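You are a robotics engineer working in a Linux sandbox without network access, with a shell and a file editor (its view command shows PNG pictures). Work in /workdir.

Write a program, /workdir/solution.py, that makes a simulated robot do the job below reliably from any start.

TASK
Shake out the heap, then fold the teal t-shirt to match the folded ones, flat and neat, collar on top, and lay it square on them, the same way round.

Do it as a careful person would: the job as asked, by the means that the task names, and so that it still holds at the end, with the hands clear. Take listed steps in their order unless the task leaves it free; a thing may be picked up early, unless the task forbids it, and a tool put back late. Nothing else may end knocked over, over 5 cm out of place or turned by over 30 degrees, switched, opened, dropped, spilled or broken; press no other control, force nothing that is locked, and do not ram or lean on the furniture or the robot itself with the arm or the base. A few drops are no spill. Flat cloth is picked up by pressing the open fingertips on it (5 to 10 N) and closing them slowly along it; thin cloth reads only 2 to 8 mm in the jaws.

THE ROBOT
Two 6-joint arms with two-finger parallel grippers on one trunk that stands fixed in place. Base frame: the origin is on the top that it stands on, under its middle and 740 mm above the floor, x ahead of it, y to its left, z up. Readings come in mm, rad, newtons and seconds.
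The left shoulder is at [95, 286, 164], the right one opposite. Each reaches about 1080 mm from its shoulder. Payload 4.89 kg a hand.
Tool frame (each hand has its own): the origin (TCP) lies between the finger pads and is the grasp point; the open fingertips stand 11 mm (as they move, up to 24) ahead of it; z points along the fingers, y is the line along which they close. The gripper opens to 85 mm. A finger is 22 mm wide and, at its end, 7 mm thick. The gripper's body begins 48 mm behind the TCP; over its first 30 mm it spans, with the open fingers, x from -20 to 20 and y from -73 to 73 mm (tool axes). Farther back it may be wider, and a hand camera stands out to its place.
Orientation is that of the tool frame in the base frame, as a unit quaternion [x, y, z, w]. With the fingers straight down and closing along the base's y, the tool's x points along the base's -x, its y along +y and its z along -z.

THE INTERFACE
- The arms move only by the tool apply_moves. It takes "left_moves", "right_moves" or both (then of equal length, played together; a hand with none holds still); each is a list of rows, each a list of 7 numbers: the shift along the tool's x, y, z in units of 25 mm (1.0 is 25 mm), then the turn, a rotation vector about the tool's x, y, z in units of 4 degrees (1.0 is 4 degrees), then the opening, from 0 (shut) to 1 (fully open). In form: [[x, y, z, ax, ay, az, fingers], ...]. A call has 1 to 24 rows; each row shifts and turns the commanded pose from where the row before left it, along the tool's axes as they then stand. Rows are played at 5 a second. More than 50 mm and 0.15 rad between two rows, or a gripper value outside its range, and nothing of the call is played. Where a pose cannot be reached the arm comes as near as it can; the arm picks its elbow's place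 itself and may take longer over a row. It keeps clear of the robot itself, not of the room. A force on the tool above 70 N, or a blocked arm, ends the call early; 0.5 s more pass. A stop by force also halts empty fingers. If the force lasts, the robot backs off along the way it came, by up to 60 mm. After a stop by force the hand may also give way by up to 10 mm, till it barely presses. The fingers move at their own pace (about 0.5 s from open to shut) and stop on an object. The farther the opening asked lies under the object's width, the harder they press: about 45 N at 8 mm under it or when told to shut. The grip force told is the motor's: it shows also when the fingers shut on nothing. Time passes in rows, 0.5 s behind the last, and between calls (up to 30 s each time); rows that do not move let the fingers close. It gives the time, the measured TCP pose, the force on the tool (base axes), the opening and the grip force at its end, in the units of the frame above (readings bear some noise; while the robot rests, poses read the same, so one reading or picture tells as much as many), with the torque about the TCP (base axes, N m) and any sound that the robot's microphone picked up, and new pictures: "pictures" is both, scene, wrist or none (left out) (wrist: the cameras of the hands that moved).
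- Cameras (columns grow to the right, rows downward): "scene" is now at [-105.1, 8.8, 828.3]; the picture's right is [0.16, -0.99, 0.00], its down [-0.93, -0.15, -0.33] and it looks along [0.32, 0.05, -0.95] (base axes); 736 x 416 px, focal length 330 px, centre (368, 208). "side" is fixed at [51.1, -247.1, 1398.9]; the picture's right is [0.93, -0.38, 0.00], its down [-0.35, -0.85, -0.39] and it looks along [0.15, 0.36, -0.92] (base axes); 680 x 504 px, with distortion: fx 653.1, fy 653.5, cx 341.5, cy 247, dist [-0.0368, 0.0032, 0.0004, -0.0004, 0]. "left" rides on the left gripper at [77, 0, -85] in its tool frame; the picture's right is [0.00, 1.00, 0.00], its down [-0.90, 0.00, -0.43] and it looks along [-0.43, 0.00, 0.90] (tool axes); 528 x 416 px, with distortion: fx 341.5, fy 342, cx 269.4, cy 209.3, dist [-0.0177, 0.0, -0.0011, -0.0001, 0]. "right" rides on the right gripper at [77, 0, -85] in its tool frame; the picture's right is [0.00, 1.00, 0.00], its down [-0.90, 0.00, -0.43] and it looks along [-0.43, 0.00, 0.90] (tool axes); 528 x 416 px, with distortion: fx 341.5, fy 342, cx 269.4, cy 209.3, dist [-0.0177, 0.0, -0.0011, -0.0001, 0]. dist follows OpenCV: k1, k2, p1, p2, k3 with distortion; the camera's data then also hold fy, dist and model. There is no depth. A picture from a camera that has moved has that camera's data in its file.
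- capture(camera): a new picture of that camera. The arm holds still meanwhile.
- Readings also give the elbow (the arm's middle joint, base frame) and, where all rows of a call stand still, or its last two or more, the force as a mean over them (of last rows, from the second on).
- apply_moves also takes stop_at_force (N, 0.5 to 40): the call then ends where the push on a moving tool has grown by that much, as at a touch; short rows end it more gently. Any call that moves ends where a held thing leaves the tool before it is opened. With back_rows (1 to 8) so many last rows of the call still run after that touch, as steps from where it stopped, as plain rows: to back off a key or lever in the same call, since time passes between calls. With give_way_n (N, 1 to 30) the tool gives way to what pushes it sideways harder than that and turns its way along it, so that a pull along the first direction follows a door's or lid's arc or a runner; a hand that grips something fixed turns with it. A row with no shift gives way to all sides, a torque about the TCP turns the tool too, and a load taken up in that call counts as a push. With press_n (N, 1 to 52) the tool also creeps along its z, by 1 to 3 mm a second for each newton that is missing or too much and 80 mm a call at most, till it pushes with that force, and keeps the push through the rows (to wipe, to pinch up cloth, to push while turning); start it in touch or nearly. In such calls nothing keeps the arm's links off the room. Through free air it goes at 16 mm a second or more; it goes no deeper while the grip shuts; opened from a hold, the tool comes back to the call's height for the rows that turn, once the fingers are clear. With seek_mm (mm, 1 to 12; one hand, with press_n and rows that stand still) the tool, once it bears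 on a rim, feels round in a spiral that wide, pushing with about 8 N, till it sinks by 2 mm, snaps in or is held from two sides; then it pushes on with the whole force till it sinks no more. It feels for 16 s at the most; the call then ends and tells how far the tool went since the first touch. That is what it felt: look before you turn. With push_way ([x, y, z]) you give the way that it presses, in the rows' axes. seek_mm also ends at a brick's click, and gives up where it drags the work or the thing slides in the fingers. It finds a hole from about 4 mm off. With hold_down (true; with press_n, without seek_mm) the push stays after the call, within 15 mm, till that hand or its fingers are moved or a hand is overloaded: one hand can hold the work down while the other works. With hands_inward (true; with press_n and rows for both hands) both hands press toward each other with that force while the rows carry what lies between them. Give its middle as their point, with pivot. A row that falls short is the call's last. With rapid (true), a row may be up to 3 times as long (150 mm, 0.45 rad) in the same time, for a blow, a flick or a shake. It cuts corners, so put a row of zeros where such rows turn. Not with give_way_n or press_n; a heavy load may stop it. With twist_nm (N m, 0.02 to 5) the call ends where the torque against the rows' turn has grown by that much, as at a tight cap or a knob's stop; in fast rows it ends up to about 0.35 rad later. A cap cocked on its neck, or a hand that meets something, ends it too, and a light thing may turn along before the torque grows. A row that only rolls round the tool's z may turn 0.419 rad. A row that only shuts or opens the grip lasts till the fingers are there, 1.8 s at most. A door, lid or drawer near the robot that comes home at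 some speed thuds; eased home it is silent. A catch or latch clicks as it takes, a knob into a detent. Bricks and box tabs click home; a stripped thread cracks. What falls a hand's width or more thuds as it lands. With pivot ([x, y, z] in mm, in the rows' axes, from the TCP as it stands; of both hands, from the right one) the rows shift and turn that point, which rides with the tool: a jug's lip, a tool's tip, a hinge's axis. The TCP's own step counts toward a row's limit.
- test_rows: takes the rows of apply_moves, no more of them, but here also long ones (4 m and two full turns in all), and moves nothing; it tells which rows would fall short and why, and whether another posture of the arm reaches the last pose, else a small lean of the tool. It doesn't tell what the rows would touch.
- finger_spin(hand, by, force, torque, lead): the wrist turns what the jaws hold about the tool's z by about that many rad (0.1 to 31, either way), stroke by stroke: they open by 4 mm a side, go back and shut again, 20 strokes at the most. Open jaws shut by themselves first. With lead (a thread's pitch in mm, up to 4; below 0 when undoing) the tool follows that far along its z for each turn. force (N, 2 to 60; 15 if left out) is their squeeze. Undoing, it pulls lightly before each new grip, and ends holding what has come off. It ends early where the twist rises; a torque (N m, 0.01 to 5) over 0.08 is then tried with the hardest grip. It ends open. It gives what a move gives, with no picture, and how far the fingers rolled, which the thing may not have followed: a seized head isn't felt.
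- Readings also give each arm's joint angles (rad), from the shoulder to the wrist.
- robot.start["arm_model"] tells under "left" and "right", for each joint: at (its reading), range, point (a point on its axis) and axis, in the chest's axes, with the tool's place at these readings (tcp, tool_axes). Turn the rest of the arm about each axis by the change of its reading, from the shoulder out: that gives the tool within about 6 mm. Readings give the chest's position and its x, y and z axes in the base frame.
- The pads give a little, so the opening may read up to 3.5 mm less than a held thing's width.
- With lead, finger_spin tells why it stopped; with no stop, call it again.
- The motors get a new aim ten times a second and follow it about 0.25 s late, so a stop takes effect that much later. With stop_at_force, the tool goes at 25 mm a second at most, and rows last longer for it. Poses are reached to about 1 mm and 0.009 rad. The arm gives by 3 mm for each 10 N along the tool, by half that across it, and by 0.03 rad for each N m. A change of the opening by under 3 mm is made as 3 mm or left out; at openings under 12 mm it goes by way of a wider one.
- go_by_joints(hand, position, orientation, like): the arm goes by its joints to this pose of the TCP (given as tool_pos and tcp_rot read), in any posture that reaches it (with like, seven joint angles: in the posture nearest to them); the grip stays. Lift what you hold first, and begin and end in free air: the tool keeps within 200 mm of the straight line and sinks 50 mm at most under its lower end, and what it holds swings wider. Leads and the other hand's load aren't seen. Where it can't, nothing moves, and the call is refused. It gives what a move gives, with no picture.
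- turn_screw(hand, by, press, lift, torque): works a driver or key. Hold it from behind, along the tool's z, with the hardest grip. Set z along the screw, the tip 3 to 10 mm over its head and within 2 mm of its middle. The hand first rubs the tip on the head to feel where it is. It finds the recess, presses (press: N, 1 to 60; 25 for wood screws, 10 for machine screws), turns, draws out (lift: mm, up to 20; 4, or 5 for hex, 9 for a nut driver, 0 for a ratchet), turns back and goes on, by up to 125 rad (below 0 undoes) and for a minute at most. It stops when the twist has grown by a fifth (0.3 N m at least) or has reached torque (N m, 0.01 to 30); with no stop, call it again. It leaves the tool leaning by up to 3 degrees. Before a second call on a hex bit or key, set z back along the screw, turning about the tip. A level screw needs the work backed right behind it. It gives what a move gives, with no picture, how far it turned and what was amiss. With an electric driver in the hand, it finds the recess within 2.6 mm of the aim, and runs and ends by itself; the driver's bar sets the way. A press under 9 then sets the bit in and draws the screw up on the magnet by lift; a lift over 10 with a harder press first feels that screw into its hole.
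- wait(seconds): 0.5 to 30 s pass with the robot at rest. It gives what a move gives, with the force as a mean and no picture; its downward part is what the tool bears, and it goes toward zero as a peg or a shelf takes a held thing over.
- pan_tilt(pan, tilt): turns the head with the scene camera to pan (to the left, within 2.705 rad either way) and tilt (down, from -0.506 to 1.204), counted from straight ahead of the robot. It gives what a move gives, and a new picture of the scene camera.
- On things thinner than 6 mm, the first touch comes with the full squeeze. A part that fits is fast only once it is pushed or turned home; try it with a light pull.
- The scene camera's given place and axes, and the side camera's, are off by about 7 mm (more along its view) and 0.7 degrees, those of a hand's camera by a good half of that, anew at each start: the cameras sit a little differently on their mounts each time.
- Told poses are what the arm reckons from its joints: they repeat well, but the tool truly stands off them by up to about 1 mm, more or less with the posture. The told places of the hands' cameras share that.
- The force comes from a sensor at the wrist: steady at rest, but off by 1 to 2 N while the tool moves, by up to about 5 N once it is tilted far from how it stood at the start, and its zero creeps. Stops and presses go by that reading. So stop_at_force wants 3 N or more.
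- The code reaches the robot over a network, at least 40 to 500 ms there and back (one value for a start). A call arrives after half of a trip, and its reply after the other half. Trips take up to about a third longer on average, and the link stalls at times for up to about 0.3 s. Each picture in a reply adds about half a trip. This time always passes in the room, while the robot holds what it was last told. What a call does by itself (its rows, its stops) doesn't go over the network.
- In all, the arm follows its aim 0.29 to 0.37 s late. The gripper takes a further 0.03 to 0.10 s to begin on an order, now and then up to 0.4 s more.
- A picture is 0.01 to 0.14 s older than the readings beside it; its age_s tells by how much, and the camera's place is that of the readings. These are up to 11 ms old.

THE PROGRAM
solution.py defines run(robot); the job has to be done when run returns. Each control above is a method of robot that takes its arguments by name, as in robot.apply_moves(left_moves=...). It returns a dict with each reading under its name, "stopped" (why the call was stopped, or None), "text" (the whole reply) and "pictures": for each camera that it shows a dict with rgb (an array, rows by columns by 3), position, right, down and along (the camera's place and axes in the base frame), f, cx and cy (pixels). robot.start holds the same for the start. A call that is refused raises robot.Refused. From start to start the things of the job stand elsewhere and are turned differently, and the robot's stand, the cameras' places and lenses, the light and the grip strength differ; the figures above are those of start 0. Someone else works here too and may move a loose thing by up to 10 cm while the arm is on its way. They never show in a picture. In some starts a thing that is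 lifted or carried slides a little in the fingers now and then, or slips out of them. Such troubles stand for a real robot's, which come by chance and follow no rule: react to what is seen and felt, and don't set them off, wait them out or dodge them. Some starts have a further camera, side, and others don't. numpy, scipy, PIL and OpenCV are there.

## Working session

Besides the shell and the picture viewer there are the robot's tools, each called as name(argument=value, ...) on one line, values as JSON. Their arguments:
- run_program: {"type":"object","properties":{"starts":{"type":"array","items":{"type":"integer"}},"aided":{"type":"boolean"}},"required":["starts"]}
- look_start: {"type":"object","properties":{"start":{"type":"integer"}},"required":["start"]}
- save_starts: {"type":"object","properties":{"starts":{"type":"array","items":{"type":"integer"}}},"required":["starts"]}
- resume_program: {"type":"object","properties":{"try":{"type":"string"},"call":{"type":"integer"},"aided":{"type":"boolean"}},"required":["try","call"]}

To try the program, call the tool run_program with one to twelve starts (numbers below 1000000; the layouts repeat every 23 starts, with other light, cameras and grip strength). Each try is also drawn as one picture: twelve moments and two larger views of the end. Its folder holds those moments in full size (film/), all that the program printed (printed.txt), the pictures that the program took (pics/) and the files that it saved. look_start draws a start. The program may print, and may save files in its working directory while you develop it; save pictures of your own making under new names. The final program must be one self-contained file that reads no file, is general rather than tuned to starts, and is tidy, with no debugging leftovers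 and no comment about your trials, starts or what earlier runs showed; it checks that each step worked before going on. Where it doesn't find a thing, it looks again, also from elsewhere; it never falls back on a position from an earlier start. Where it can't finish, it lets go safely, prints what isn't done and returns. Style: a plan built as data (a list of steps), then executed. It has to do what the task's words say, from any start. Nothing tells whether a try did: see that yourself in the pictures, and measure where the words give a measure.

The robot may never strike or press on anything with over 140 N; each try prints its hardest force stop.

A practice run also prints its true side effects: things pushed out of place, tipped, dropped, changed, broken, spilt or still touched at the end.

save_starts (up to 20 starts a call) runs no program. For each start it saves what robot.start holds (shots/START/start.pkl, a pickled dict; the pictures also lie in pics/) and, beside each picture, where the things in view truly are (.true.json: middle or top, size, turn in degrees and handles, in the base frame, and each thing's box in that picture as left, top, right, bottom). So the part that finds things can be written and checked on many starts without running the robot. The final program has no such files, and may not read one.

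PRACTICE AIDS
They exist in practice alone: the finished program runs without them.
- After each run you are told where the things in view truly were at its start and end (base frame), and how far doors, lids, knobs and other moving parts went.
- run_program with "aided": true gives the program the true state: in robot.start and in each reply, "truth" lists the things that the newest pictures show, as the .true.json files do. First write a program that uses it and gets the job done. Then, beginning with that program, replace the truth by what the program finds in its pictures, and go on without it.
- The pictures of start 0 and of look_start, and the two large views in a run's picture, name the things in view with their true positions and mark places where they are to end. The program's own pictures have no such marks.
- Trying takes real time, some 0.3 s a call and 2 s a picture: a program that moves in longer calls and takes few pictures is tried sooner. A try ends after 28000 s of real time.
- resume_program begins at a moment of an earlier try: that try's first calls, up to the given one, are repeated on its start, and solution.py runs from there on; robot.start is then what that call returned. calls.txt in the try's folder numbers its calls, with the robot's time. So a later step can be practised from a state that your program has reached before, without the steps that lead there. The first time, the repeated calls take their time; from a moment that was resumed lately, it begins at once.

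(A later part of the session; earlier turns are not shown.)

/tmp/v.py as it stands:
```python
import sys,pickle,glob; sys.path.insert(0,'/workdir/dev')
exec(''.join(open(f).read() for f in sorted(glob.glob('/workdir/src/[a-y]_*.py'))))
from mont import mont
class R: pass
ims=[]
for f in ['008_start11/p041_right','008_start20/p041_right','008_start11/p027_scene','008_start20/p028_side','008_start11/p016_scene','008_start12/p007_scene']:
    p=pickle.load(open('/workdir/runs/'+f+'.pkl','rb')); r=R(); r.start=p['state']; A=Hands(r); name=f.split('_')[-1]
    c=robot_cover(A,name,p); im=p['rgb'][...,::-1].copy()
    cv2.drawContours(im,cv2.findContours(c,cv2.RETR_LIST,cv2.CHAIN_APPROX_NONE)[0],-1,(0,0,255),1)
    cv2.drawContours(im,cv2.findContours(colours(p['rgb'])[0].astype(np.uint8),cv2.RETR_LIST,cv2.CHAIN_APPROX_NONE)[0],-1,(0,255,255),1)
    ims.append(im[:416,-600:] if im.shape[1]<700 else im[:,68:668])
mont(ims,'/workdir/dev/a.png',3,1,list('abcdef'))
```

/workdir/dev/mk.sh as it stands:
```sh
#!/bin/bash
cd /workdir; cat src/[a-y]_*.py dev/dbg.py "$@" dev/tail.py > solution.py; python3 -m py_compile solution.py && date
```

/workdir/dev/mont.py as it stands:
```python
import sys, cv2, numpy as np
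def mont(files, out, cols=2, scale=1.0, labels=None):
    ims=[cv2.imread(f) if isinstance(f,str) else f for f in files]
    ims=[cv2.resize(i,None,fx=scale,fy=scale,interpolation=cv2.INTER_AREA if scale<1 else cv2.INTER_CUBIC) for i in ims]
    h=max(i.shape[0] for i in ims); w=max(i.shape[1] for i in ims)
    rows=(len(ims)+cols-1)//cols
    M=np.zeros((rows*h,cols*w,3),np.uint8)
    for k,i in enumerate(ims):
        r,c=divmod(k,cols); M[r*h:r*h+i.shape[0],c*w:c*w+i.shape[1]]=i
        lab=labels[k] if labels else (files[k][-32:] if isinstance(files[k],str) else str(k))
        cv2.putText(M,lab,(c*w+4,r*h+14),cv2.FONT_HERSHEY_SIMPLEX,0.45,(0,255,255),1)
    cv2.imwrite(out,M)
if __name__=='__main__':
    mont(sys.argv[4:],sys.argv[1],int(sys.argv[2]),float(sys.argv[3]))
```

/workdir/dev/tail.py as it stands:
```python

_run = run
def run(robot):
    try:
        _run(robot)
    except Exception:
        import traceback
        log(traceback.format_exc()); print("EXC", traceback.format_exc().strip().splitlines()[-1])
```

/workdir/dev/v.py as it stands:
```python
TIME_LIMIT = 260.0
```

```bash
cd /workdir; cat dev/mock.py dev/lib.py dev/v2.py dev/t5.py dev/t4.py dev/planshow.py
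```

```text
"""Stand-in for the robot with painted pictures: checks control flow and that calls are well formed."""
import os, runpy, time
exec(open('/workdir/dev/lib.py').read())
def texture(f):
    v=load(f); m=max(blobs(solid(v)),key=lambda b:area(b&(norm(GRID-[380,-60])<200))); return v.rgb,m
class Mock:
    class Refused(Exception): pass
    def __init__(s, n):
        s.start=pickle.load(open(f'/workdir/shots/{n}/start.pkl','rb')); s.st=dict(s.start); s.eyes=Eyes(s)
        v,table,s.pile=site_of(n); s.bg=np.where((table>0)[...,None],np.uint8([170,125,80]),np.uint8([130,125,125]))
        m=solid(v)&~filled(s.pile(CORNERS*(PILE_HALF+45)))&(table>0); s.cloth=[(blobs(m)[0],(50,125,125))]
        s.D=texture('/workdir/runs/012_start14/p025_right.pkl'); s.sides=set(); s.cam=dict(s.start['pictures']['scene']); s.cpu=time.process_time()
    def out(s,**k): return {**s.st,'pictures':{},'stopped':None,**k}
    def frames(s):
        f=sys._getframe(); d={}
        while f: d.setdefault(f.f_code.co_name,f.f_locals); f=f.f_back
        return d
    def released(s):
        d=s.frames(); job=d['run']['job']; T=(50,125,125)
        if 'lay_open' in d:
            P=job.lane.local(GRID)+[370,-60]; s.cloth=[(sample(s.D[1],P)>.5,np.dstack([sample(s.D[0][...,k],P) for k in range(3)]).astype(np.uint8))]
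        elif 'lay_by_shoulders' in d: s.F=Frame(job.bed.origin+[4,-6],job.bed.angle+.03); s.sides=set(); s.cloth=[(filled(s.F(EDGE)),T)]
        elif 'fold_side' in d:
            s.sides.add(d['fold_side']['side']); E=EDGE.copy(); E[:,1]=np.clip(E[:,1],-107 if -1 in s.sides else -999,107 if 1 in s.sides else 999); s.cloth=[(filled(s.F(E)),T)]
        elif 'fold_half' in d: s.cloth=[(filled(s.F(CORNERS*[117,107]+[117-overhang(job.site,s.F),0])),T)]
        elif 'stack' in d: s.cloth=[]
    def apply_moves(s,**k):
        lim=3 if k.get('rapid') else 1; opened=False
        for h in HANDS:
            rows=k.get(h+'_moves')
            if not rows: continue
            assert len(rows)<=24
            p=np.array(s.st[h+'_tool_pos'],float); R=Rotation.from_quat(s.st[h+'_tcp_rot']).as_matrix()
            for r in rows:
                r=np.array(r); assert norm(r[:3])*25<=50*lim and np.radians(norm(r[3:6])*4)<=0.15*lim and 0<=r[6]<=1, r
                p=p+R@r[:3]*25*(0.3 if 'stop_at_force' in k else 1); R=R@spin(np.radians(r[3:6]*4))
            q=inverse(h,p,R)[0]; opened|=s.st[h+'_width']<10 and rows[-1][6]>0
            s.st.update({h+'_tool_pos':p.tolist(),h+'_tcp_rot':Rotation.from_matrix(R).as_quat().tolist(),h+'_joint angles':np.insert(q,2,0).tolist(),h+'_width':max(4.5,85*rows[-1][6])})
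            n=len(rows)
        s.st['clock']+=0.7+0.2*n
        if opened: s.released()
        return s.out()
    def render(s,cam):
        d=s.frames()
        if 'take_far_tip' in d:
            L=d['take_far_tip']; F=Frame(L['landing'],bearing(L['toward'])); s.cloth=[(filled(F([[-20,10],[40,-70],[230,0],[60,70]])),(50,125,125))]
        top=s.bg.copy()
        for m,c in s.cloth: top[m]=c[m] if np.ndim(c)==3 else c
        pile=np.zeros_like(top); pile[filled(s.pile(CORNERS*PILE_HALF))]=(50,125,125); pile[filled(s.pile(GEM*[-1,1]+[35,0]))]=(120,70,170)
        h,w=cam['rgb'].shape[:2]; u,v=np.meshgrid(np.arange(w),np.arange(h)); cam={**cam,'dist':[0.]*5,'fy':cam['f']}
        ray=np.asarray(cam['along'])+((u-cam['cx'])/cam['f'])[...,None]*cam['right']+((v-cam['cy'])/cam['f'])[...,None]*cam['down']
        def at_z(im,z):
            P=cam['position']+ray*((z-cam['position'][2])/np.minimum(ray[...,2],-1e-3))[...,None]; c=((P[...,:2]-CORNER)/CELL).astype(np.float32)
            return cv2.remap(im,c[...,1],c[...,0],cv2.INTER_NEAREST)
        a,b=at_z(top,4),at_z(pile,45); cam['rgb']=np.where(b.any(-1,keepdims=True),b,a); return cam
    def capture(s,camera):
        m=s.eyes.mounts[camera]; p=np.array(s.st[camera+'_tool_pos']); R=Rotation.from_quat(s.st[camera+'_tcp_rot']).as_matrix()
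        return s.out(pictures={camera:s.render({**m,'position':p+R@m['position'],**{k:R@m[k] for k in ('right','down','along')}})})
    def pan_tilt(s,pan,tilt):
        s.st['clock']+=1.4; a=np.array([np.cos(pan)*np.cos(tilt),np.sin(pan)*np.cos(tilt),-np.sin(tilt)]); r=np.array([np.sin(pan),-np.cos(pan),0])
        return s.out(pictures={'scene':s.render({**s.cam,'position':np.array(s.cam['position']),'along':a,'right':r,'down':np.cross(a,r)})})
    def wait(s,seconds): s.st['clock']+=seconds; return s.out()
if __name__=='__main__':
  for n in map(int,sys.argv[1:]):
    d=f'/tmp/mock/m_start{n}'; os.system(f'rm -rf {d}'); os.makedirs(d); os.chdir(d); t=time.process_time(); M=Mock(n)
    runpy.run_path('/workdir/solution.py')['run'](M)
    print('==',n,'clock %.0f cpu %.0f'%(M.st['clock'],time.process_time()-t),flush=True)
import glob,sys,pickle,json
sys.path.insert(0,'/workdir/dev')
exec(''.join(open(f).read() for f in sorted(glob.glob('/workdir/src/[a-y]_*.py'))))
PILES = {0: (539.0, 343.0, 25.0), 1: (312.0, 255.0, 102.0), 2: (428.0, 330.0, 32.0), 3: (432.0, 304.0, 36.0), 4: (279.0, 285.0, 88.0), 5: (193.0, 215.0, 87.0), 6: (168.0, -214.0, -101.0), 7: (459.0, 195.0, 27.0), 8: (516.0, 322.0, 38.0), 9: (521.0, 280.0, 58.0), 10: (334.0, 252.0, 72.0), 11: (391.0, 395.0, 98.0), 12: (320.0, 317.0, 77.0), 13: (359.0, 317.0, 79.0), 14: (311.0, 369.0, 66.0), 15: (435.0, 225.0, 52.0), 16: (356.0, 333.0, 96.0), 17: (433.0, 185.0, 43.0), 18: (310.0, 472.0, 111.0), 19: (483.0, 198.0, 49.0), 20: (370.0, 362.0, 115.0), 21: (345.0, 370.0, 66.0), 22: (182.0, -212.0, -98.0)}
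def pile_of(n): x,y,a=PILES[n%23]; return Frame((x,y),np.radians(a-90))
from mont import mont
class _R: pass
def load(f,z=4.0):
    p=pickle.load(open(f,'rb')); r=_R(); r.start=p['state']; return View(p,robot_cover(Hands(r),f.split('_')[-1][:-4],p),z)
def px(P): return np.round((np.asarray(P)[...,:2]-CORNER)[...,::-1]/CELL).astype(np.int32)
def draw(im,P,col=(0,0,255),closed=True): cv2.polylines(im,[px(P)],closed,col,1)
def crop(im,x0,x1,y0,y1):
    (a,b),(c,d)=px([[x0,y0],[x1,y1]]); return im[max(b,0):d,max(a,0):c][::-1,::-1].copy()
def edge(im,m,col): cv2.drawContours(im,cv2.findContours(m.astype(np.uint8),cv2.RETR_LIST,cv2.CHAIN_APPROX_NONE)[0],-1,col,1)
def site_of(n):
    import os
    f=f'/workdir/runs/014_start{n}/p002_scene.pkl'
    if os.path.exists(f): v=load(f,0.)
    else:
        s=pickle.load(open(f'/workdir/shots/{n}/start.pkl','rb')); r=_R(); r.start=s; p=s['pictures']['scene']; v=View(p,robot_cover(Hands(r),'scene',p),0.)
    return v,find_table(v),pile_of(n)
# usage: v2.py cols scale filter rundirs... : wrist views laid flat, with frames, outline and neck
exec(open('/workdir/dev/lib.py').read())
import os,re
cols,scale,flt=int(sys.argv[1]),float(sys.argv[2]),sys.argv[3]; ims=[];labs=[]; HALF=int(os.environ.get('HALF',300)); ROW=os.environ.get('ROW')
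def fr(t): return None if t is None else Frame(t[:2],t[2])
for pat in sys.argv[4:]:
  for d in sorted(glob.glob(pat if pat[0]=='/' else '/workdir/runs/'+pat),key=lambda d:(d.split('start')[0],int(d.split('start')[1]))):
    n0=len(ims)
    for f in sorted(glob.glob(d+'/p[0-9]*.pkl')):
        p=pickle.load(open(f,'rb')); name='<'.join(p['names'])
        if not re.search(flt,name): continue
        F={k:fr(v) for k,v in p['frames'].items()}; pile=fr(p['pile']); step=p['names'][-1]
        onpile='measure_pile' in name or 'check_stack' in name
        z=65. if 'check_stack' in name else 45. if onpile else 14. if step=='stack' else 4.
        v=load(f,z); im=v.rgb[...,::-1].copy(); lab=''
        C=pile if onpile else F['lane'] if step in('shake_out','find_corners','take_hold') else F['shirt']
        if C is None: C=Frame((330,0),0)
        if step=='shake_out':
            m=blobs(solid(v)&~filled(pile(CORNERS*(PILE_HALF+20))))[0]; L=outline(m); pr=find_print(v,m); i,s=find_neck(L,pr); lab=f'{"P" if pr else "-"}{s:.1f}'
            draw(im,L,(0,255,0)); cv2.circle(im,tuple(px(L[i]).tolist()),3,(0,0,255),-1)
            if pr: draw(im,pr([[234,52],[234,-52],[89,0]]),(255,255,255))
        elif onpile and pile: draw(im,pile(CORNERS*PILE_HALF),(0,255,255))
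        elif step=='check_flat': draw(im,C(EDGE),(0,255,255))
        elif step in('fold_side','fold_half','stack','tidy'): draw(im,C(CORNERS*[234,107]),(0,255,255))
        T=p['state'].get('truth') or []
        for t in (T if isinstance(T,list) else T['things']):
            if t['name']=='teal t-shirt':
                for j,P in enumerate(t['own_corners']+[t['neck']]): cv2.drawMarker(im,tuple(px(P).tolist()),[(0,0,255),(0,0,255),(0,255,255),(0,255,255),(255,0,255)][j],cv2.MARKER_CROSS,7,1)
                lab+=f" z{t['top_z']:.0f}"
        a=np.arange(HALF,-HALF,-2/scale); P=C(np.stack(np.meshgrid(a,a,indexing='ij'),-1)); c=((P-CORNER)/CELL).astype(np.float32)
        ims.append(cv2.remap(im,c[...,1],c[...,0],cv2.INTER_LINEAR)); labs.append(d.split('start')[1]+' #'+os.path.basename(f)[1:4].lstrip('0')+' '+step[:9]+' '+lab)
    if ROW:
        del ims[n0+cols:]; del labs[n0+cols:]
        while len(ims)<n0+cols: ims.append(np.zeros((9,9,3),np.uint8)); labs.append('')
mont(ims,'/workdir/dev/a.png',cols,1,labs)
exec(open('/workdir/dev/lib.py').read())
import time
def why(site,ways,turns,hands=HANDS,pinch=True):
    idle={hand: inverse(hand, *ASIDE[hand])[0] for hand in HANDS}; opts=[]
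    for k,(h,way) in enumerate(zip(hands,ways)):
        o=[]; print([s[0].astype(int).tolist() for s in way])
        for turn,flip in itertools.product(turns[k],(0,np.pi)):
            f=[choices(h,(t,y+turn+flip,l),pinch and i==0,site.pile_rods,ways[1-k][i][0] if len(ways)>1 else ASIDE[OTHER[h]][0]) for i,(t,y,l) in enumerate(way)]
            print(h,round(turn,2),round(flip),[round(float(c.costs.min()),1) if len(c.costs) else 'X' for c in f])
            if all(len(c.costs) for c in f): o.append(f)
        opts.append(o)
    for pair in itertools.product(*opts):
        c,p=best_poses(dict(zip(hands,pair)),idle,44); print(round(c,1),p and passable(p,pinch,idle),end='; ')
    print()
exec(open('/workdir/dev/lib.py').read())
import time
_ch=cheapest
def cheapest(frames,efforts,enough=5):
    def eff(f):
        L=[]; LOG.append((f,L))
        for e in efforts(f):
            L.append(round(float(e),1)); yield e
    LOG.clear(); return _ch(frames,eff,enough)
LOG=[]
for n in [int(a) for a in sys.argv[1:]]:
    v,table,G=site_of(n); site=Site(table,G); t=time.process_time(); im=v.rgb[...,::-1].copy(); lab=str(n)
    lane=choose_lane(site)
    if lane:
        draw(im,lane(LANE_EDGE),(255,128,0)); lab+=' lane %.0f'%np.degrees(lane.angle); t1=time.process_time()-t
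        bed=choose_bed(site)
        if bed:
            draw(im,bed(EDGE),(0,255,255)); lab+=' bed %.0f %s o%.0f'%(np.degrees(bed.angle),bed.origin.astype(int),overhang(site,bed))
            e=bed(resampled(np.vstack([EDGE,EDGE[:1]]),10)); lab+=' t%.0f b%.0f p%.0f'%tuple(sample(m,e).min() for m in (site.table,site.board,site.posts))
    if lane and bed: lab+=' sh %.1f'%site.plan(*shoulder_ways(site,lane(LANE_GRIPS),[lane.angle+np.pi/2]*2,bed,150))[0]
    print(lab,'cpu %.0f/%.0f'%(t1,time.process_time()-t),'fails',np.bincount([len(L) for f,L in LOG if L[-1]>=100],minlength=6)[1:],[L for f,L in LOG if f is bed],flush=True)
    pickle.dump((crop(im,-200,700,-500,500),lab),open(f'/tmp/plan{n}.pkl','wb'))
import sys,pickle; sys.path.insert(0,'/workdir/dev')
from mont import mont
d=[pickle.load(open(f'/tmp/plan{n}.pkl','rb')) for n in sys.argv[1:]]
mont([a for a,b in d],'/workdir/dev/a.png',4,0.9,[b for a,b in d])
```

View /workdir/start0/pics/000_scene.png

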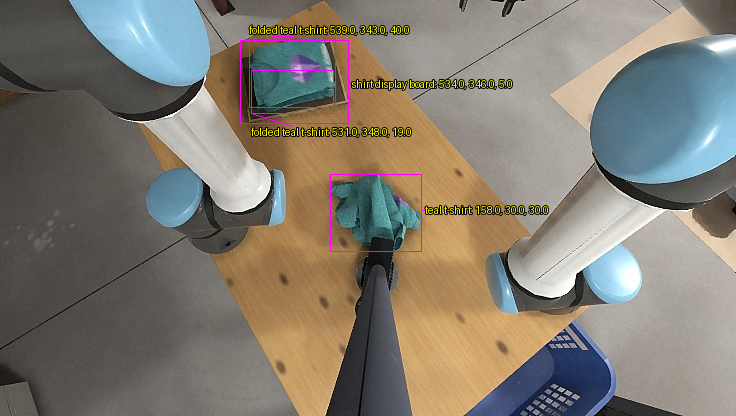

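```bash
cd /workdir; echo "TIME_LIMIT = 210.0" > dev/v.py; dev/mk.sh dev/v.py
```

```text
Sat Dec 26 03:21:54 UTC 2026
```

run_program(starts=[11,12,4,1,18,13,0,2,19,7,3,6], aided=true)

```text
start 11: the program ran to its end; ended at 195 s after 94 calls; force stops 0; side effects: none; picture: runs/015_start11/film.png
truly, at the start (base frame, mm): teal t-shirt middle [256.0, 0.0, 30.0], its own corners (two of the hem, then the upper outer ends) [[185.0, 40.0, 2.0], [237.0, -25.0, 5.0], [222.0, -80.0, 1.0], [224.0, 101.0, 1.0]], the middle of its top edge [345.0, -49.0, 9.0], 18% lying open; folded teal t-shirt middle [391.0, 395.0, 40.0], turned 98.0 degrees; folded teal t-shirt middle [379.0, 385.0, 19.0], turned 95.0 degrees; shirt display board middle [386.0, 392.0, 5.0], turned 97.0 degrees
truly, at the end (base frame, mm): teal t-shirt middle [401.0, 397.0, 63.0], its own corners (two of the hem, then the upper outer ends) [[340.0, 245.0, 17.0], [327.0, 498.0, 33.0], [473.0, 504.0, 68.0], [333.0, 381.0, 58.0]], the middle of its top edge [276.0, 386.0, 52.0], 31% lying open; folded teal t-shirt middle [391.0, 395.0, 40.0], turned 98.0 degrees; folded teal t-shirt middle [379.0, 385.0, 19.0], turned 95.0 degrees; shirt display board middle [386.0, 392.0, 5.0], turned 97.0 degrees

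start 12: the program ran to its end; ended at 223 s after 107 calls; force stops 0; side effects: none; picture: runs/015_start12/film.png
truly, at the start (base frame, mm): teal t-shirt middle [372.0, -120.0, 30.0], its own corners (two of the hem, then the upper outer ends) [[292.0, -129.0, 2.0], [372.0, -151.0, 5.0], [392.0, -204.0, 1.0], [288.0, -57.0, 1.0]], the middle of its top edge [473.0, -107.0, 9.0], 18% lying open
truly, at the end (base frame, mm): teal t-shirt middle [400.0, -3.0, 7.0], its own corners (two of the hem, then the upper outer ends) [[469.0, 128.0, 33.0], [238.0, 51.0, 2.0], [432.0, -277.0, 15.0], [272.0, 160.0, 9.0]], the middle of its top edge [293.0, -121.0, 2.0], 52% lying open; folded teal t-shirt middle [320.0, 317.0, 40.0], turned 77.0 degrees; folded teal t-shirt middle [310.0, 319.0, 19.0], turned 75.0 degrees; shirt display board middle [314.0, 315.0, 5.0], turned 76.0 degrees
shake it out and lay it face down: the shoulders do not show
shake it out and lay it face down: the shoulders do not show
shake it out and lay it face down: the shoulders do not show
shake it out and lay it face down: the shoulders do not show
Not done: shake it out and lay it face down; check that it lies flat; fold the right side in; fold the left side in; fold it in half; lay it on the pile; check it on the pile

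start 4: the program ran to its end; ended at 228 s after 100 calls; force stops 0; side effects: none; picture: runs/015_start4/film.png
truly, at the start (base frame, mm): teal t-shirt middle [288.0, -119.0, 30.0], its own corners (two of the hem, then the upper outer ends) [[207.0, -111.0, 2.0], [281.0, -150.0, 5.0], [289.0, -206.0, 1.0], [219.0, -40.0, 1.0]], the middle of its top edge [389.0, -128.0, 9.0], 18% lying open; folded teal t-shirt middle [279.0, 285.0, 40.0], turned 88.0 degrees
truly, at the end (base frame, mm): teal t-shirt middle [380.0, -67.0, 5.0], its own corners (two of the hem, then the upper outer ends) [[93.0, -97.0, 2.0], [222.0, 177.0, 13.0], [455.0, 52.0, 32.0], [373.0, -327.0, 14.0]], the middle of its top edge [565.0, -160.0, 2.0], 85% lying open; folded teal t-shirt middle [279.0, 285.0, 40.0], turned 88.0 degrees; folded teal t-shirt middle [270.0, 284.0, 19.0], turned 85.0 degrees; shirt display board middle [274.0, 282.0, 5.0], turned 86.0 degrees
shake it out and lay it face down: the shoulders do not show
shake it out and lay it face down: the shoulders do not show
shake it out and lay it face down: the shoulders do not show
Not done: check that it lies flat; fold the right side in; fold the left side in; fold it in half; lay it on the pile; check it on the pile

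start 1: the program ran to its end; ended at 218 s after 88 calls; force stops 0; side effects: none; picture: runs/015_start1/film.png
truly, at the start (base frame, mm): teal t-shirt middle [210.0, -130.0, 30.0], its own corners (two of the hem, then the upper outer ends) [[132.0, -111.0, 2.0], [200.0, -159.0, 5.0], [201.0, -216.0, 1.0], [152.0, -42.0, 1.0]], the middle of its top edge [310.0, -151.0, 9.0], 18% lying open; folded teal t-shirt middle [312.0, 255.0, 40.0], turned 102.0 degrees; folded teal t-shirt middle [301.0, 242.0, 19.0], turned 99.0 degrees; shirt display board middle [307.0, 251.0, 5.0], turned 101.0 degrees
truly, at the end (base frame, mm): teal t-shirt middle [353.0, -52.0, 11.0], its own corners (two of the hem, then the upper outer ends) [[263.0, -95.0, 8.0], [494.0, -263.0, 12.0], [272.0, -155.0, 1.0], [500.0, 160.0, 9.0]], the middle of its top edge [243.0, 80.0, 2.0], 51% lying open; folded teal t-shirt middle [312.0, 255.0, 40.0], turned 102.0 degrees; folded teal t-shirt middle [301.0, 242.0, 19.0], turned 99.0 degrees; shirt display board middle [307.0, 251.0, 5.0], turned 101.0 degrees
shake it out and lay it face down: the shoulders do not show
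lay it half open: no room for the arms on this way
take hold of the shirt: the cloth is not in the fingers
Not done: shake it out and lay it face down; check that it lies flat; fold the right side in; fold the left side in; fold it in half; lay it on the pile; check it on the pile

start 18: the program ran to its end; ended at 215 s after 107 calls; force stops 0; side effects: none; picture: runs/015_start18/film.png
truly, at the start (base frame, mm): teal t-shirt middle [238.0, -11.0, 30.0], its own corners (two of the hem, then the upper outer ends) [[172.0, 35.0, 2.0], [217.0, -34.0, 5.0], [197.0, -87.0, 1.0], [217.0, 92.0, 1.0]], the middle of its top edge [322.0, -69.0, 9.0], 18% lying open; folded teal t-shirt middle [310.0, 472.0, 40.0], turned 111.0 degrees; folded teal t-shirt middle [301.0, 461.0, 19.0], turned 108.0 degrees; shirt display board middle [306.0, 468.0, 5.0], turned 110.0 degrees
truly, at the end (base frame, mm): teal t-shirt middle [376.0, -17.0, 8.0], its own corners (two of the hem, then the upper outer ends) [[466.0, -269.0, 7.0], [436.0, 34.0, 28.0], [473.0, 229.0, 19.0], [196.0, -142.0, 1.0]], the middle of its top edge [266.0, 126.0, 2.0], 58% lying open; folded teal t-shirt middle [310.0, 472.0, 40.0], turned 111.0 degrees; folded teal t-shirt middle [301.0, 461.0, 19.0], turned 108.0 degrees; shirt display board middle [306.0, 468.0, 5.0], turned 110.0 degrees
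shake it out and lay it face down: the shoulders do not show
shake it out and lay it face down: the shoulders do not show
shake it out and lay it face down: the shoulders do not show
shake it out and lay it face down: the shoulders do not show
Not done: shake it out and lay it face down; check that it lies flat; fold the right side in; fold the left side in; fold it in half; lay it on the pile; check it on the pile

start 13: the program ran to its end; ended at 220 s after 114 calls; force stops 0; side effects: none; picture: runs/015_start13/film.png
truly, at the start (base frame, mm): teal t-shirt middle [256.0, -49.0, 30.0], its own corners (two of the hem, then the upper outer ends) [[182.0, -17.0, 2.0], [241.0, -75.0, 5.0], [232.0, -132.0, 1.0], [214.0, 48.0, 1.0]], the middle of its top edge [351.0, -87.0, 9.0], 18% lying open; folded teal t-shirt middle [359.0, 317.0, 40.0], turned 79.0 degrees; folded teal t-shirt middle [350.0, 320.0, 19.0], turned 76.0 degrees; shirt display board middle [353.0, 315.0, 5.0], turned 77.0 degrees
truly, at the end (base frame, mm): teal t-shirt middle [345.0, -59.0, 13.0], its own corners (two of the hem, then the upper outer ends) [[269.0, 8.0, 1.0], [459.0, 66.0, 2.0], [252.0, -192.0, 2.0], [207.0, -108.0, 10.0]], the middle of its top edge [278.0, 9.0, 33.0], 37% lying open; folded teal t-shirt middle [359.0, 317.0, 40.0], turned 79.0 degrees; folded teal t-shirt middle [350.0, 320.0, 19.0], turned 76.0 degrees; shirt display board middle [353.0, 315.0, 5.0], turned 77.0 degrees
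shake it out and lay it face down: the shoulders do not show
shake it out and lay it face down: the shoulders do not show
shake it out and lay it face down: the shoulders do not show
shake it out and lay it face down: the shoulders do not show
shake it out and lay it face down: the shoulders do not show
Not done: find two corners; lay it half open; shake it out and lay it face down; check that it lies flat; fold the right side in; fold the left side in; fold it in half; lay it on the pile; check it on the pile

start 0: the program ran to its end; ended at 231 s after 90 calls; force stops 0; side effects: none; picture: runs/015_start0/film.png
truly, at the start (base frame, mm): teal t-shirt middle [158.0, 30.0, 30.0], its own corners (two of the hem, then the upper outer ends) [[140.0, 109.0, 2.0], [128.0, 27.0, 5.0], [77.0, 1.0, 1.0], [211.0, 121.0, 1.0]], the middle of its top edge [184.0, -68.0, 9.0], 18% lying open; folded teal t-shirt middle [539.0, 343.0, 40.0], turned 25.0 degrees; folded teal t-shirt middle [531.0, 348.0, 19.0], turned 22.0 degrees; shirt display board middle [534.0, 346.0, 5.0], turned 24.0 degrees
truly, at the end (base frame, mm): teal t-shirt middle [334.0, -16.0, 16.0], its own corners (two of the hem, then the upper outer ends) [[345.0, -143.0, 1.0], [500.0, -58.0, 5.0], [359.0, 81.0, 5.0], [286.0, 3.0, 32.0]], the middle of its top edge [336.0, -68.0, 6.0], 29% lying open; folded teal t-shirt middle [539.0, 343.0, 40.0], turned 25.0 degrees; folded teal t-shirt middle [531.0, 348.0, 19.0], turned 22.0 degrees; shirt display board middle [534.0, 346.0, 5.0], turned 24.0 degrees
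Not done: lay it on the pile; check it on the pile

start 2: the program ran to its end; ended at 274 s after 76 calls; force stops 0; side effects: none; picture: runs/015_start2/film.png
truly, at the start (base frame, mm): teal t-shirt middle [210.0, 12.0, 30.0], its own corners (two of the hem, then the upper outer ends) [[155.0, 72.0, 2.0], [185.0, -6.0, 5.0], [154.0, -53.0, 1.0], [211.0, 117.0, 1.0]], the middle of its top edge [280.0, -62.0, 9.0], 17% lying open; folded teal t-shirt middle [428.0, 330.0, 40.0], turned 32.0 degrees; folded teal t-shirt middle [423.0, 339.0, 19.0], turned 29.0 degrees; shirt display board middle [423.0, 334.0, 5.0], turned 31.0 degrees
truly, at the end (base frame, mm): teal t-shirt middle [256.0, 14.0, 9.0], its own corners (two of the hem, then the upper outer ends) [[117.0, -91.0, 1.0], [328.0, 167.0, 9.0], [447.0, 181.0, 18.0], [151.0, -220.0, 16.0]], the middle of its top edge [339.0, -24.0, 9.0], 49% lying open; folded teal t-shirt middle [428.0, 330.0, 40.0], turned 32.0 degrees; folded teal t-shirt middle [423.0, 339.0, 19.0], turned 29.0 degrees; shirt display board middle [423.0, 334.0, 5.0], turned 31.0 degrees
lay it half open: an arm fell short
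take hold of the shirt: the cloth is not in the fingers
take hold of the shirt: the cloth is not in the fingers
take hold of the shirt: the cloth is not in the fingers
survey the table: no place on the table is fit for folding
survey the table: no place on the table is fit for folding
survey the table: no place on the table is fit for folding
survey the table: no place on the table is fit for folding
Not done: survey the table; take hold of the shirt; find two corners; lay it half open; shake it out and lay it face down; check that it lies flat; fold the right side in; fold the left side in; fold it in half; lay it on the pile; check it on the pile

start 19: the program ran to its end; ended at 218 s after 94 calls; force stops 0; side effects: none; picture: runs/015_start19/film.png
truly, at the start (base frame, mm): teal t-shirt middle [159.0, 101.0, 30.0], its own corners (two of the hem, then the upper outer ends) [[112.0, 167.0, 2.0], [132.0, 86.0, 5.0], [95.0, 43.0, 1.0], [173.0, 206.0, 1.0]], the middle of its top edge [219.0, 20.0, 9.0], 18% lying open; folded teal t-shirt middle [483.0, 198.0, 40.0], turned 49.0 degrees; folded teal t-shirt middle [470.0, 201.0, 19.0], turned 46.0 degrees; shirt display board middle [477.0, 200.0, 5.0], turned 48.0 degrees
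truly, at the end (base frame, mm): teal t-shirt middle [217.0, -42.0, 25.0], its own corners (two of the hem, then the upper outer ends) [[221.0, 128.0, 5.0], [222.0, -83.0, 5.0], [120.0, -12.0, 14.0], [261.0, 21.0, 1.0]], the middle of its top edge [183.0, -134.0, 39.0], 22% lying open; folded teal t-shirt middle [483.0, 198.0, 40.0], turned 49.0 degrees; folded teal t-shirt middle [470.0, 201.0, 19.0], turned 46.0 degrees; shirt display board middle [477.0, 200.0, 5.0], turned 48.0 degrees
lay it half open: the arms have no room to carry the cloth there
lay it half open: the arms have no room to carry the cloth there
lay it half open: the arms have no room to carry the cloth there
Not done: find two corners; lay it half open; shake it out and lay it face down; check that it lies flat; fold the right side in; fold the left side in; fold it in half; lay it on the pile; check it on the pile

start 7: the program ran to its end; ended at 221 s after 86 calls; force stops 0; side effects: none; picture: runs/015_start7/film.png
truly, at the start (base frame, mm): teal t-shirt middle [181.0, -24.0, 30.0], its own corners (two of the hem, then the upper outer ends) [[143.0, 47.0, 2.0], [152.0, -36.0, 5.0], [110.0, -74.0, 1.0], [209.0, 77.0, 1.0]], the middle of its top edge [230.0, -114.0, 9.0], 18% lying open; folded teal t-shirt middle [459.0, 195.0, 40.0], turned 27.0 degrees; folded teal t-shirt middle [452.0, 201.0, 19.0], turned 24.0 degrees; shirt display board middle [454.0, 198.0, 5.0], turned 26.0 degrees
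truly, at the end (base frame, mm): teal t-shirt middle [264.0, 77.0, 12.0], its own corners (two of the hem, then the upper outer ends) [[262.0, 319.0, 10.0], [131.0, 226.0, 6.0], [295.0, 120.0, 24.0], [193.0, -17.0, 1.0]], the middle of its top edge [424.0, -99.0, 9.0], 39% lying open; folded teal t-shirt middle [459.0, 195.0, 40.0], turned 27.0 degrees; folded teal t-shirt middle [452.0, 201.0, 19.0], turned 24.0 degrees; shirt display board middle [454.0, 198.0, 5.0], turned 26.0 degrees
shake it out and lay it face down: the shoulders do not show
take hold of the shirt: the cloth is not in the fingers
take hold of the shirt: the cloth is not in the fingers
take hold of the shirt: the cloth is not in the fingers
take hold of the shirt: the cloth is not in the fingers
take hold of the shirt: the cloth is not in the fingers
Not done: take hold of the shirt; find two corners; lay it half open; shake it out and lay it face down; check that it lies flat; fold the right side in; fold the left side in; fold it in half; lay it on the pile; check it on the pile

start 3: the program ran to its end; ended at 272 s after 76 calls; force stops 0; side effects: fair tee is still touched; picture: runs/015_start3/film.png
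truly, at the start (base frame, mm): teal t-shirt middle [217.0, 40.0, 30.0], its own corners (two of the hem, then the upper outer ends) [[176.0, 109.0, 2.0], [189.0, 27.0, 5.0], [148.0, -13.0, 1.0], [240.0, 142.0, 1.0]], the middle of its top edge [270.0, -47.0, 9.0], 18% lying open; folded teal t-shirt middle [432.0, 304.0, 40.0], turned 36.0 degrees; folded teal t-shirt middle [429.0, 314.0, 19.0], turned 34.0 degrees; shirt display board middle [427.0, 307.0, 5.0], turned 35.0 degrees
truly, at the end (base frame, mm): teal t-shirt middle [208.0, -5.0, 11.0], its own corners (two of the hem, then the upper outer ends) [[237.0, 64.0, 2.0], [415.0, 158.0, 25.0], [193.0, 140.0, 1.0], [189.0, -270.0, 13.0]], the middle of its top edge [41.0, -72.0, 4.0], 54% lying open; folded teal t-shirt middle [432.0, 304.0, 40.0], turned 36.0 degrees; folded teal t-shirt middle [429.0, 314.0, 19.0], turned 34.0 degrees; shirt display board middle [427.0, 307.0, 5.0], turned 35.0 degrees
lay it half open: an arm fell short
take hold of the shirt: the cloth is not in the fingers
take hold of the shirt: the cloth is not in the fingers
take hold of the shirt: the cloth is not in the fingers
survey the table: no place on the table is fit for folding
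survey the table: no place on the table is fit for folding
survey the table: no place on the table is fit for folding
survey the table: no place on the table is fit for folding
Not done: survey the table; take hold of the shirt; find two corners; lay it half open; shake it out and lay it face down; check that it lies flat; fold the right side in; fold the left side in; fold it in half; lay it on the pile; check it on the pile

start 6: the program ran to its end; ended at 230 s after 86 calls; force stops 0; side effects: none; picture: runs/015_start6/film.png
truly, at the start (base frame, mm): teal t-shirt middle [234.0, 190.0, 30.0], its own corners (two of the hem, then the upper outer ends) [[313.0, 179.0, 2.0], [241.0, 220.0, 5.0], [235.0, 277.0, 1.0], [299.0, 108.0, 1.0]], the middle of its top edge [132.0, 203.0, 9.0], 18% lying open; folded teal t-shirt middle [168.0, -214.0, 40.0], turned -101.0 degrees; folded teal t-shirt middle [177.0, -218.0, 19.0], turned -104.0 degrees
truly, at the end (base frame, mm): teal t-shirt middle [337.0, 84.0, 18.0], its own corners (two of the hem, then the upper outer ends) [[381.0, -2.0, 23.0], [401.0, 147.0, 29.0], [355.0, 23.0, 5.0], [378.0, 48.0, 17.0]], the middle of its top edge [320.0, -53.0, 8.0], 27% lying open
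shake it out and lay it face down: the shoulders do not show
shake it out and lay it face down: the shoulders do not show
shake it out and lay it face down: the shoulders do not show
Not done: lay it half open; shake it out and lay it face down; check that it lies flat; fold the right side in; fold the left side in; fold it in half; lay it on the pile; check it on the pile
```

```bash
cd /workdir; HALF=330 ROW=1 python3 dev/v2.py 6 0.75 'shake_out' '015_start11' 015_start12 015_start4 015_start1 015_start18 015_start13; grep -c . runs/015_start*/log.txt | head -0; cut -c1-210 runs/015_start12/log.txt | head -70
```

```text
#1 t=2.9 real=2 cpu=1  travel<survey | l [230, 769, 308] F[-0.2, 0.7, -0.2] w85.1 | r [230, -770, 308] F[0.7, -0.1, -0.2] w85.1
#2 t=4.5 real=3 cpu=1  head_view<survey
     truth [[292.0, -129.0, 2.0], [372.0, -151.0, 5.0], [392.0, -204.0, 1.0], [288.0, -57.0, 1.0]] neck [473.0, -107.0, 9.0] open 0.18 top 88.0
#3 t=7.2 real=6 cpu=1  travel<look<measure_pile<survey | l [366, 342, 442] F[0.1, 0.7, -0.2] w85.1 | r [501, -471, 278] F[-0.2, -0.7, 0.1] w85.1
#4 t=7.2 real=7 cpu=1 left look<measure_pile<survey
     truth [[292.0, -129.0, 2.0], [372.0, -151.0, 5.0], [392.0, -204.0, 1.0], [288.0, -57.0, 1.0]] neck [473.0, -107.0, 9.0] open 0.18 top 88.0
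#5 t=23.3 real=74 cpu=15  travel<grab_heap<take_hold | l [229, 769, 308] F[0.0, 0.1, 0.4] w85.1 | r [230, -770, 306] F[0.6, 0.2, 0.5] w85.1
#6 t=24.5 real=76 cpu=15  head_view<grab_heap<take_hold
     truth [[292.0, -129.0, 2.0], [372.0, -151.0, 5.0], [392.0, -204.0, 1.0], [288.0, -57.0, 1.0]] neck [473.0, -107.0, 9.0] open 0.18 top 88.0
#7 t=28.0 real=82 cpu=15  travel<approach<grab_heap<take_hold | l [367, -114, 77] F[-0.5, 0.6, -0.9] w38.5 | r [230, -770, 308] F[-0.2, -0.3, -0.2] w85.1
#8 t=29.2 real=92 cpu=15  approach<grab_heap<take_hold | l [361, -117, 38] F[0.4, 0.5, 1.8] w38.5
#9 t=31.5 real=119 cpu=15  grip<grab_heap<take_hold | l [361, -117, 38] F[-0.2, 0.2, 1.2] w5.9
#10 t=32.9 real=149 cpu=15  take_hold | l [363, -116, 200] F[-0.6, -0.2, -0.3] w5.9
#11 t=35.5 real=187 cpu=15  take_far_tip<find_corners | l [270, -139, 590] F[0.5, -0.3, -1.0] w5.9
#12 t=38.3 real=219 cpu=15  take_far_tip<find_corners | l [379, 71, 235] F[0.2, -0.7, -0.6] w5.9
#13 t=41.2 real=248 cpu=15  travel<look<take_far_tip<find_corners | r [302, -91, 376] F[1.5, -0.7, -0.9] w85.1
#14 t=41.2 real=252 cpu=15 right look<take_far_tip<find_corners
     truth [[365.0, -8.0, 32.0], [411.0, 22.0, 129.0], [470.0, 56.0, 18.0], [227.0, -71.0, 1.0]] neck [399.0, 24.0, 1.0] open 0.16 top 259.0
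#15 t=43.3 real=274 cpu=15  travel<approach<pinch<take_far_tip<find_corners | r [234, -75, 47] F[-0.2, 0.1, 0.2] w42.2
#16 t=44.4 real=284 cpu=15  approach<pinch<take_far_tip<find_corners | r [232, -77, 5] F[0.1, 0.1, 1.5] w42.2
#17 t=46.4 real=307 cpu=15  pinch<take_far_tip<find_corners | r [233, -76, 4] F[0.3, 0.5, 6.1] w1.9
#18 t=48.0 real=328 cpu=15  grip<find_corners | l [379, 71, 235] F[0.1, -1.0, -0.1] w85.1
#19 t=49.5 real=345 cpu=15  find_corners | r [233, -76, 128] F[0.6, 0.3, 0.3] w1.9
#20 t=52.2 real=392 cpu=15  travel<find_corners | l [227, 769, 308] F[-0.7, 0.8, -0.2] w85.1
#21 t=55.3 real=426 cpu=15  take_far_tip<find_corners | r [312, 106, 590] F[-1.2, -0.2, 1.1] w1.9
#22 t=58.4 real=450 cpu=15  take_far_tip<find_corners | r [356, -224, 235] F[-0.7, 0.3, 0.6] w1.9
#23 t=61.3 real=468 cpu=15  travel<look<take_far_tip<find_corners | l [360, 85, 287] F[1.0, 0.3, -0.3] w85.1
#24 t=61.3 real=470 cpu=15 left look<take_far_tip<find_corners
     truth [[233.0, -52.0, 4.0], [277.0, 50.0, 2.0], [295.0, 103.0, 4.0], [361.0, -213.0, 230.0]] neck [427.0, -116.0, 14.0] open 0.28 top 253.0
#25 t=63.2 real=480 cpu=15  travel<approach<pinch<take_far_tip<find_corners | l [286, 107, 47] F[0.1, 0.2, 0.0] w42.2
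#26 t=64.3 real=486 cpu=15  approach<pinch<take_far_tip<find_corners | l [286, 107, 6] F[0.2, 0.2, 0.9] w42.2
#27 t=66.0 real=499 cpu=15  pinch<take_far_tip<find_corners | l [286, 106, 6] F[0.8, -1.2, 6.2] w2.2
#28 t=67.5 real=512 cpu=15  find_corners | l [286, 109, 128] F[-0.2, 0.3, -0.3] w2.2
#29 t=69.2 real=526 cpu=16  lay_open | l [333, 170, 389] F[0.1, -0.6, -0.9] w2.2 | r [268, -204, 390] F[0.1, 0.1, 0.5] w1.9
#30 t=72.7 real=556 cpu=16  put<lay_open | l [525, 161, 15] F[-0.1, 1.1, -0.7] w2.2 | r [452, -261, 15] F[-2.5, 0.6, 0.5] w1.9
#31 t=74.2 real=567 cpu=16  grip<put<lay_open | l [525, 161, 15] F[-0.2, 1.4, -0.6] w34.4 | r [451, -261, 15] F[-2.1, 0.2, 0.8] w34.0
#32 t=75.5 real=574 cpu=16  put<lay_open | l [550, 157, 80] F[-0.1, 1.5, -0.5] w34.4 | r [475, -266, 80] F[-1.9, 0.2, -0.2] w34.0
#33 t=78.1 real=579 cpu=16  travel<look<see<shake_out | l [346, -84, 475] F[-0.4, 1.8, 0.8] w84.7 | r [501, -470, 279] F[-0.4, 0.2, -0.1] w85.1
#34 t=78.1 real=580 cpu=16 left look<see<shake_out
     truth [[296.0, -215.0, 2.0], [350.0, 117.0, 2.0], [525.0, 170.0, 6.0], [439.0, -253.0, 11.0]] neck [433.0, -34.0, 2.0] open 0.49 top 54.0
!! shake it out and lay it face down: the shoulders do not show
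#35 t=82.0 real=583 cpu=16  travel<approach<pinch<take_hold | l [229, 770, 308] F[-0.5, 0.2, -0.2] w84.7 | r [216, -199, 45] F[0.1, -0.4, -0.1] w42.5
#36 t=83.0 real=587 cpu=16  approach<pinch<take_hold | r [216, -198, 7] F[-0.3, 0.1, 1.8] w42.5
#37 t=85.1 real=606 cpu=16  pinch<take_hold | r [217, -198, 6] F[-1.1, 1.1, 6.5] w3.3
#38 t=86.6 real=620 cpu=16  take_hold | r [216, -198, 197] F[0.2, -0.4, -0.2] w3.3
#39 t=89.3 real=646 cpu=16  take_far_tip<find_corners | r [314, 107, 590] F[-0.3, -0.6, 1.1] w3.3
#40 t=92.4 real=670 cpu=16  take_far_tip<find_corners | r [358, -225, 235] F[-0.3, -0.1, 1.6] w3.3
#41 t=95.5 real=692 cpu=16  travel<look<take_far_tip<find_corners | l [321, 29, 330] F[-0.7, 0.9, 0.4] w84.7
#42 t=95.5 real=694 cpu=16 left look<take_far_tip<find_corners
     truth [[374.0, -247.0, 205.0], [361.0, -112.0, 3.0], [321.0, 120.0, 3.0], [370.0, -269.0, 13.0]] neck [436.0, -97.0, 2.0] open 0.25 top 258.0
#43 t=98.2 real=711 cpu=16  travel<approach<pinch<take_far_tip<find_corners | l [323, 103, 47] F[0.2, 0.5, 0.2] w42.9
#44 t=99.3 real=718 cpu=16  approach<pinch<take_far_tip<find_corners | l [324, 104, 6] F[-0.5, 0.6, 0.3] w42.9
#45 t=101.3 real=734 cpu=16  pinch<take_far_tip<find_corners | l [324, 103, 4] F[-1.1, -1.8, 7.9] w3.3
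#46 t=102.8 real=746 cpu=16  find_corners | l [324, 104, 127] F[0.1, -0.3, -0.4] w3.3
#47 t=104.7 real=760 cpu=16  lay_open | l [333, 170, 390] F[-0.2, -1.3, -0.6] w3.3 | r [269, -205, 390] F[-0.3, -0.3, 0.1] w3.3
#48 t=108.3 real=791 cpu=16  put<lay_open | l [524, 162, 14] F[-0.2, 1.8, -0.3] w3.3 | r [451, -262, 14] F[-1.8, 1.1, 1.7] w3.3
#49 t=109.7 real=802 cpu=16  grip<put<lay_open | l [524, 162, 14] F[-0.1, 1.9, 0.0] w34.4 | r [450, -262, 14] F[-1.5, 0.7, 1.1] w34.4
#50 t=111.0 real=810 cpu=16  put<lay_open | l [550, 157, 79] F[0.4, 2.1, -1.0] w34.4 | r [474, -266, 79] F[-1.5, 0.6, 0.4] w34.4
#51 t=113.2 real=816 cpu=16  travel<look<see<shake_out | l [499, 470, 278] F[0.6, 0.6, -0.1] w85.1 | r [385, -20, 421] F[0.2, -0.4, 0.0] w85.1
#52 t=113.2 real=817 cpu=16 right look<see<shake_out
     truth [[424.0, -251.0, 10.0], [214.0, -31.0, 2.0], [526.0, 178.0, 29.0], [267.0, -197.0, 10.0]] neck [332.0, 67.0, 2.0] open 0.46 top 43.0
!! shake it out and lay it face down: the shoulders do not show
#53 t=116.9 real=821 cpu=16  travel<approach<pinch<take_hold | l [447, -271, 42] F[-0.2, 0.3, 0.1] w41.4 | r [231, -770, 308] F[0.3, 0.1, -0.1] w85.1
#54 t=118.0 real=825 cpu=16  approach<pinch<take_hold | l [447, -272, 7] F[-0.2, 0.2, 2.3] w42.2
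#55 t=120.1 real=843 cpu=16  pinch<take_hold | l [447, -273, 6] F[0.4, 0.2, 6.2] w3.0
#56 t=121.6 real=855 cpu=16  take_hold | l [447, -272, 197] F[0.1, 0.5, -0.3] w3.0
#57 t=124.3 real=877 cpu=17  take_far_tip<find_corners | l [270, -136, 590] F[-0.1, -1.2, -1.7] w3.0
#58 t=127.7 real=904 cpu=17  take_far_tip<find_corners | l [424, 157, 234] F[0.1, -1.0, -0.7] w3.0
#59 t=130.4 real=922 cpu=17  travel<look<take_far_tip<find_corners | r [332, -107, 332] F[-0.6, -0.1, 1.1] w85.1
#60 t=130.4 real=923 cpu=17 right look<take_far_tip<find_corners
```

View /workdir/dev/a.png

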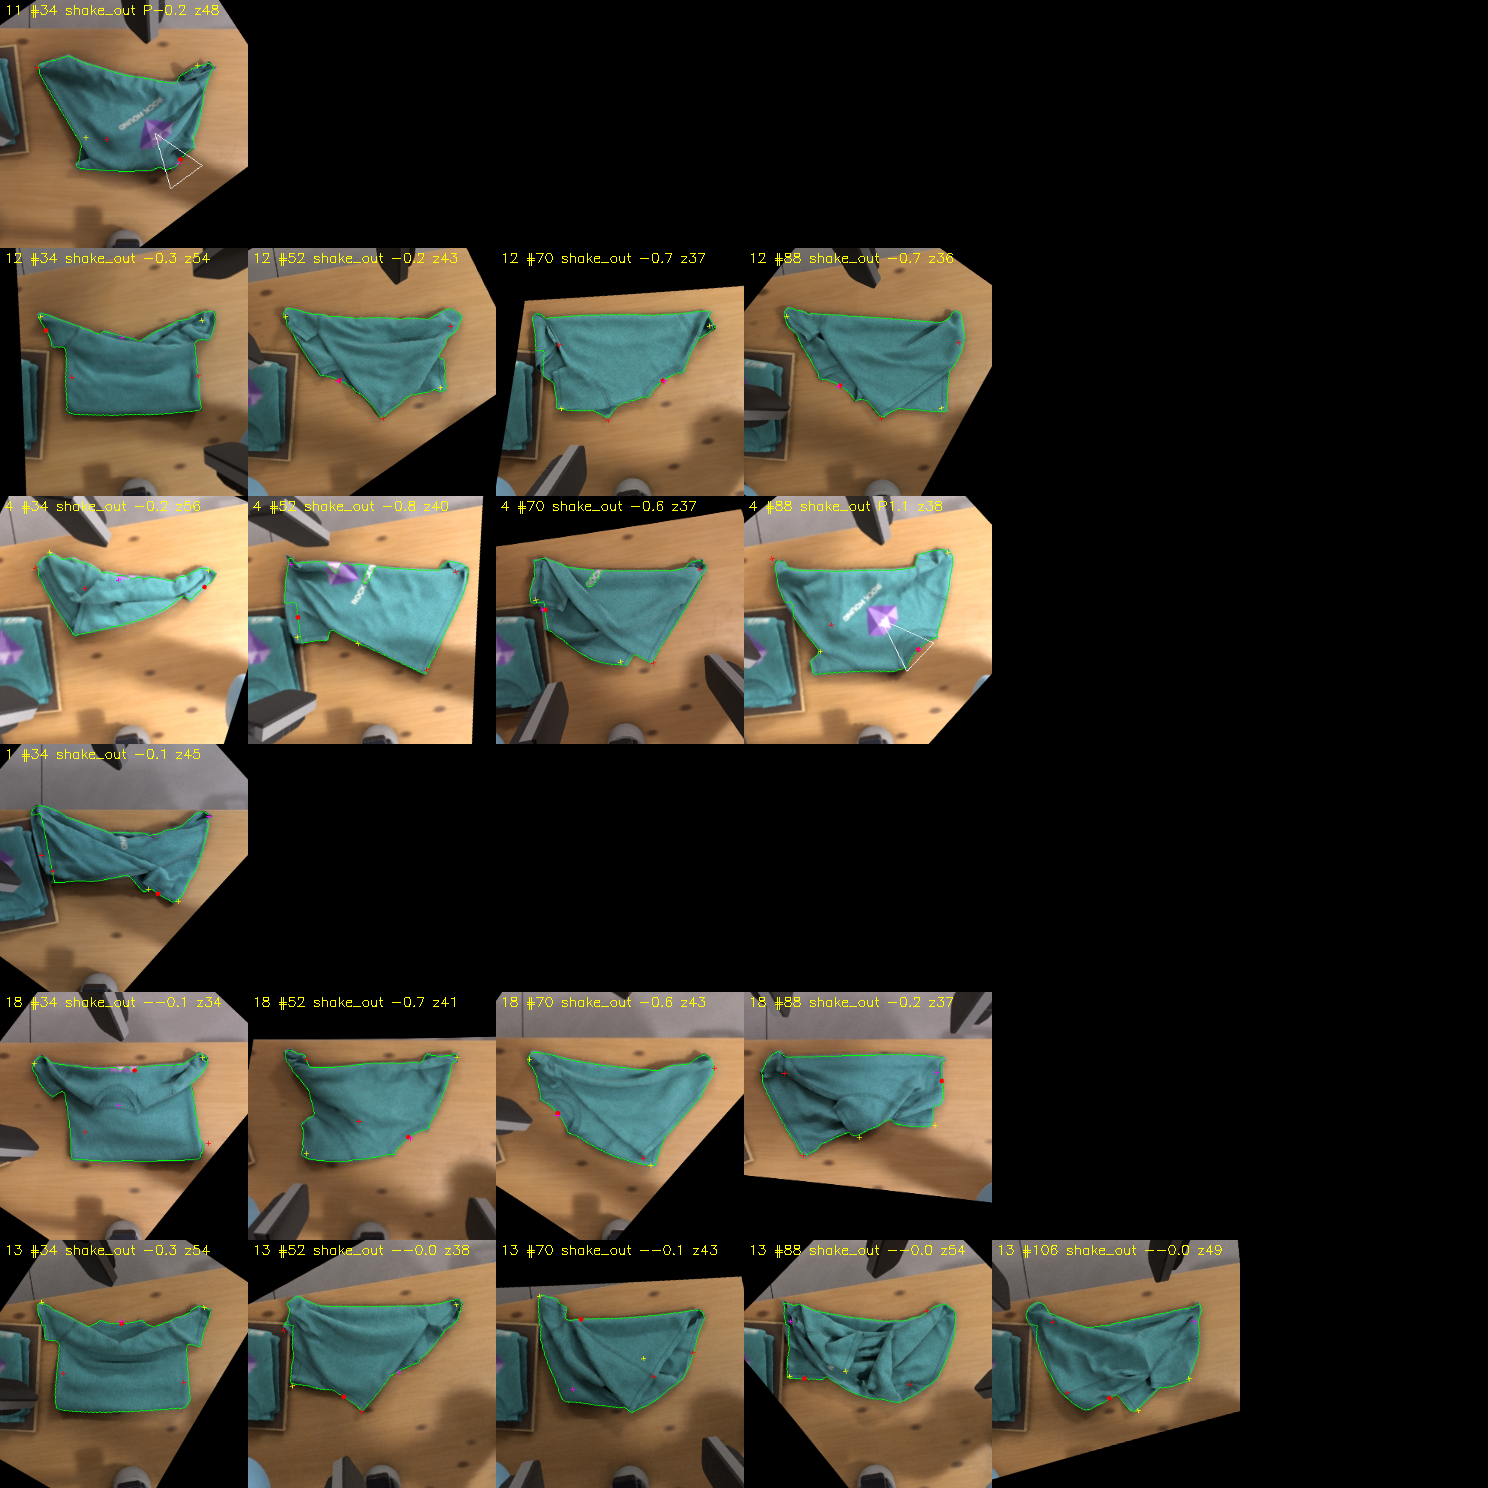

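```bash
cd /workdir; HALF=330 python3 dev/v2.py 6 0.75 'shake_out|check_flat|fold_|stack' 015_start11 015_start0 015_start7 015_start6 
```

```text
(no output)
```

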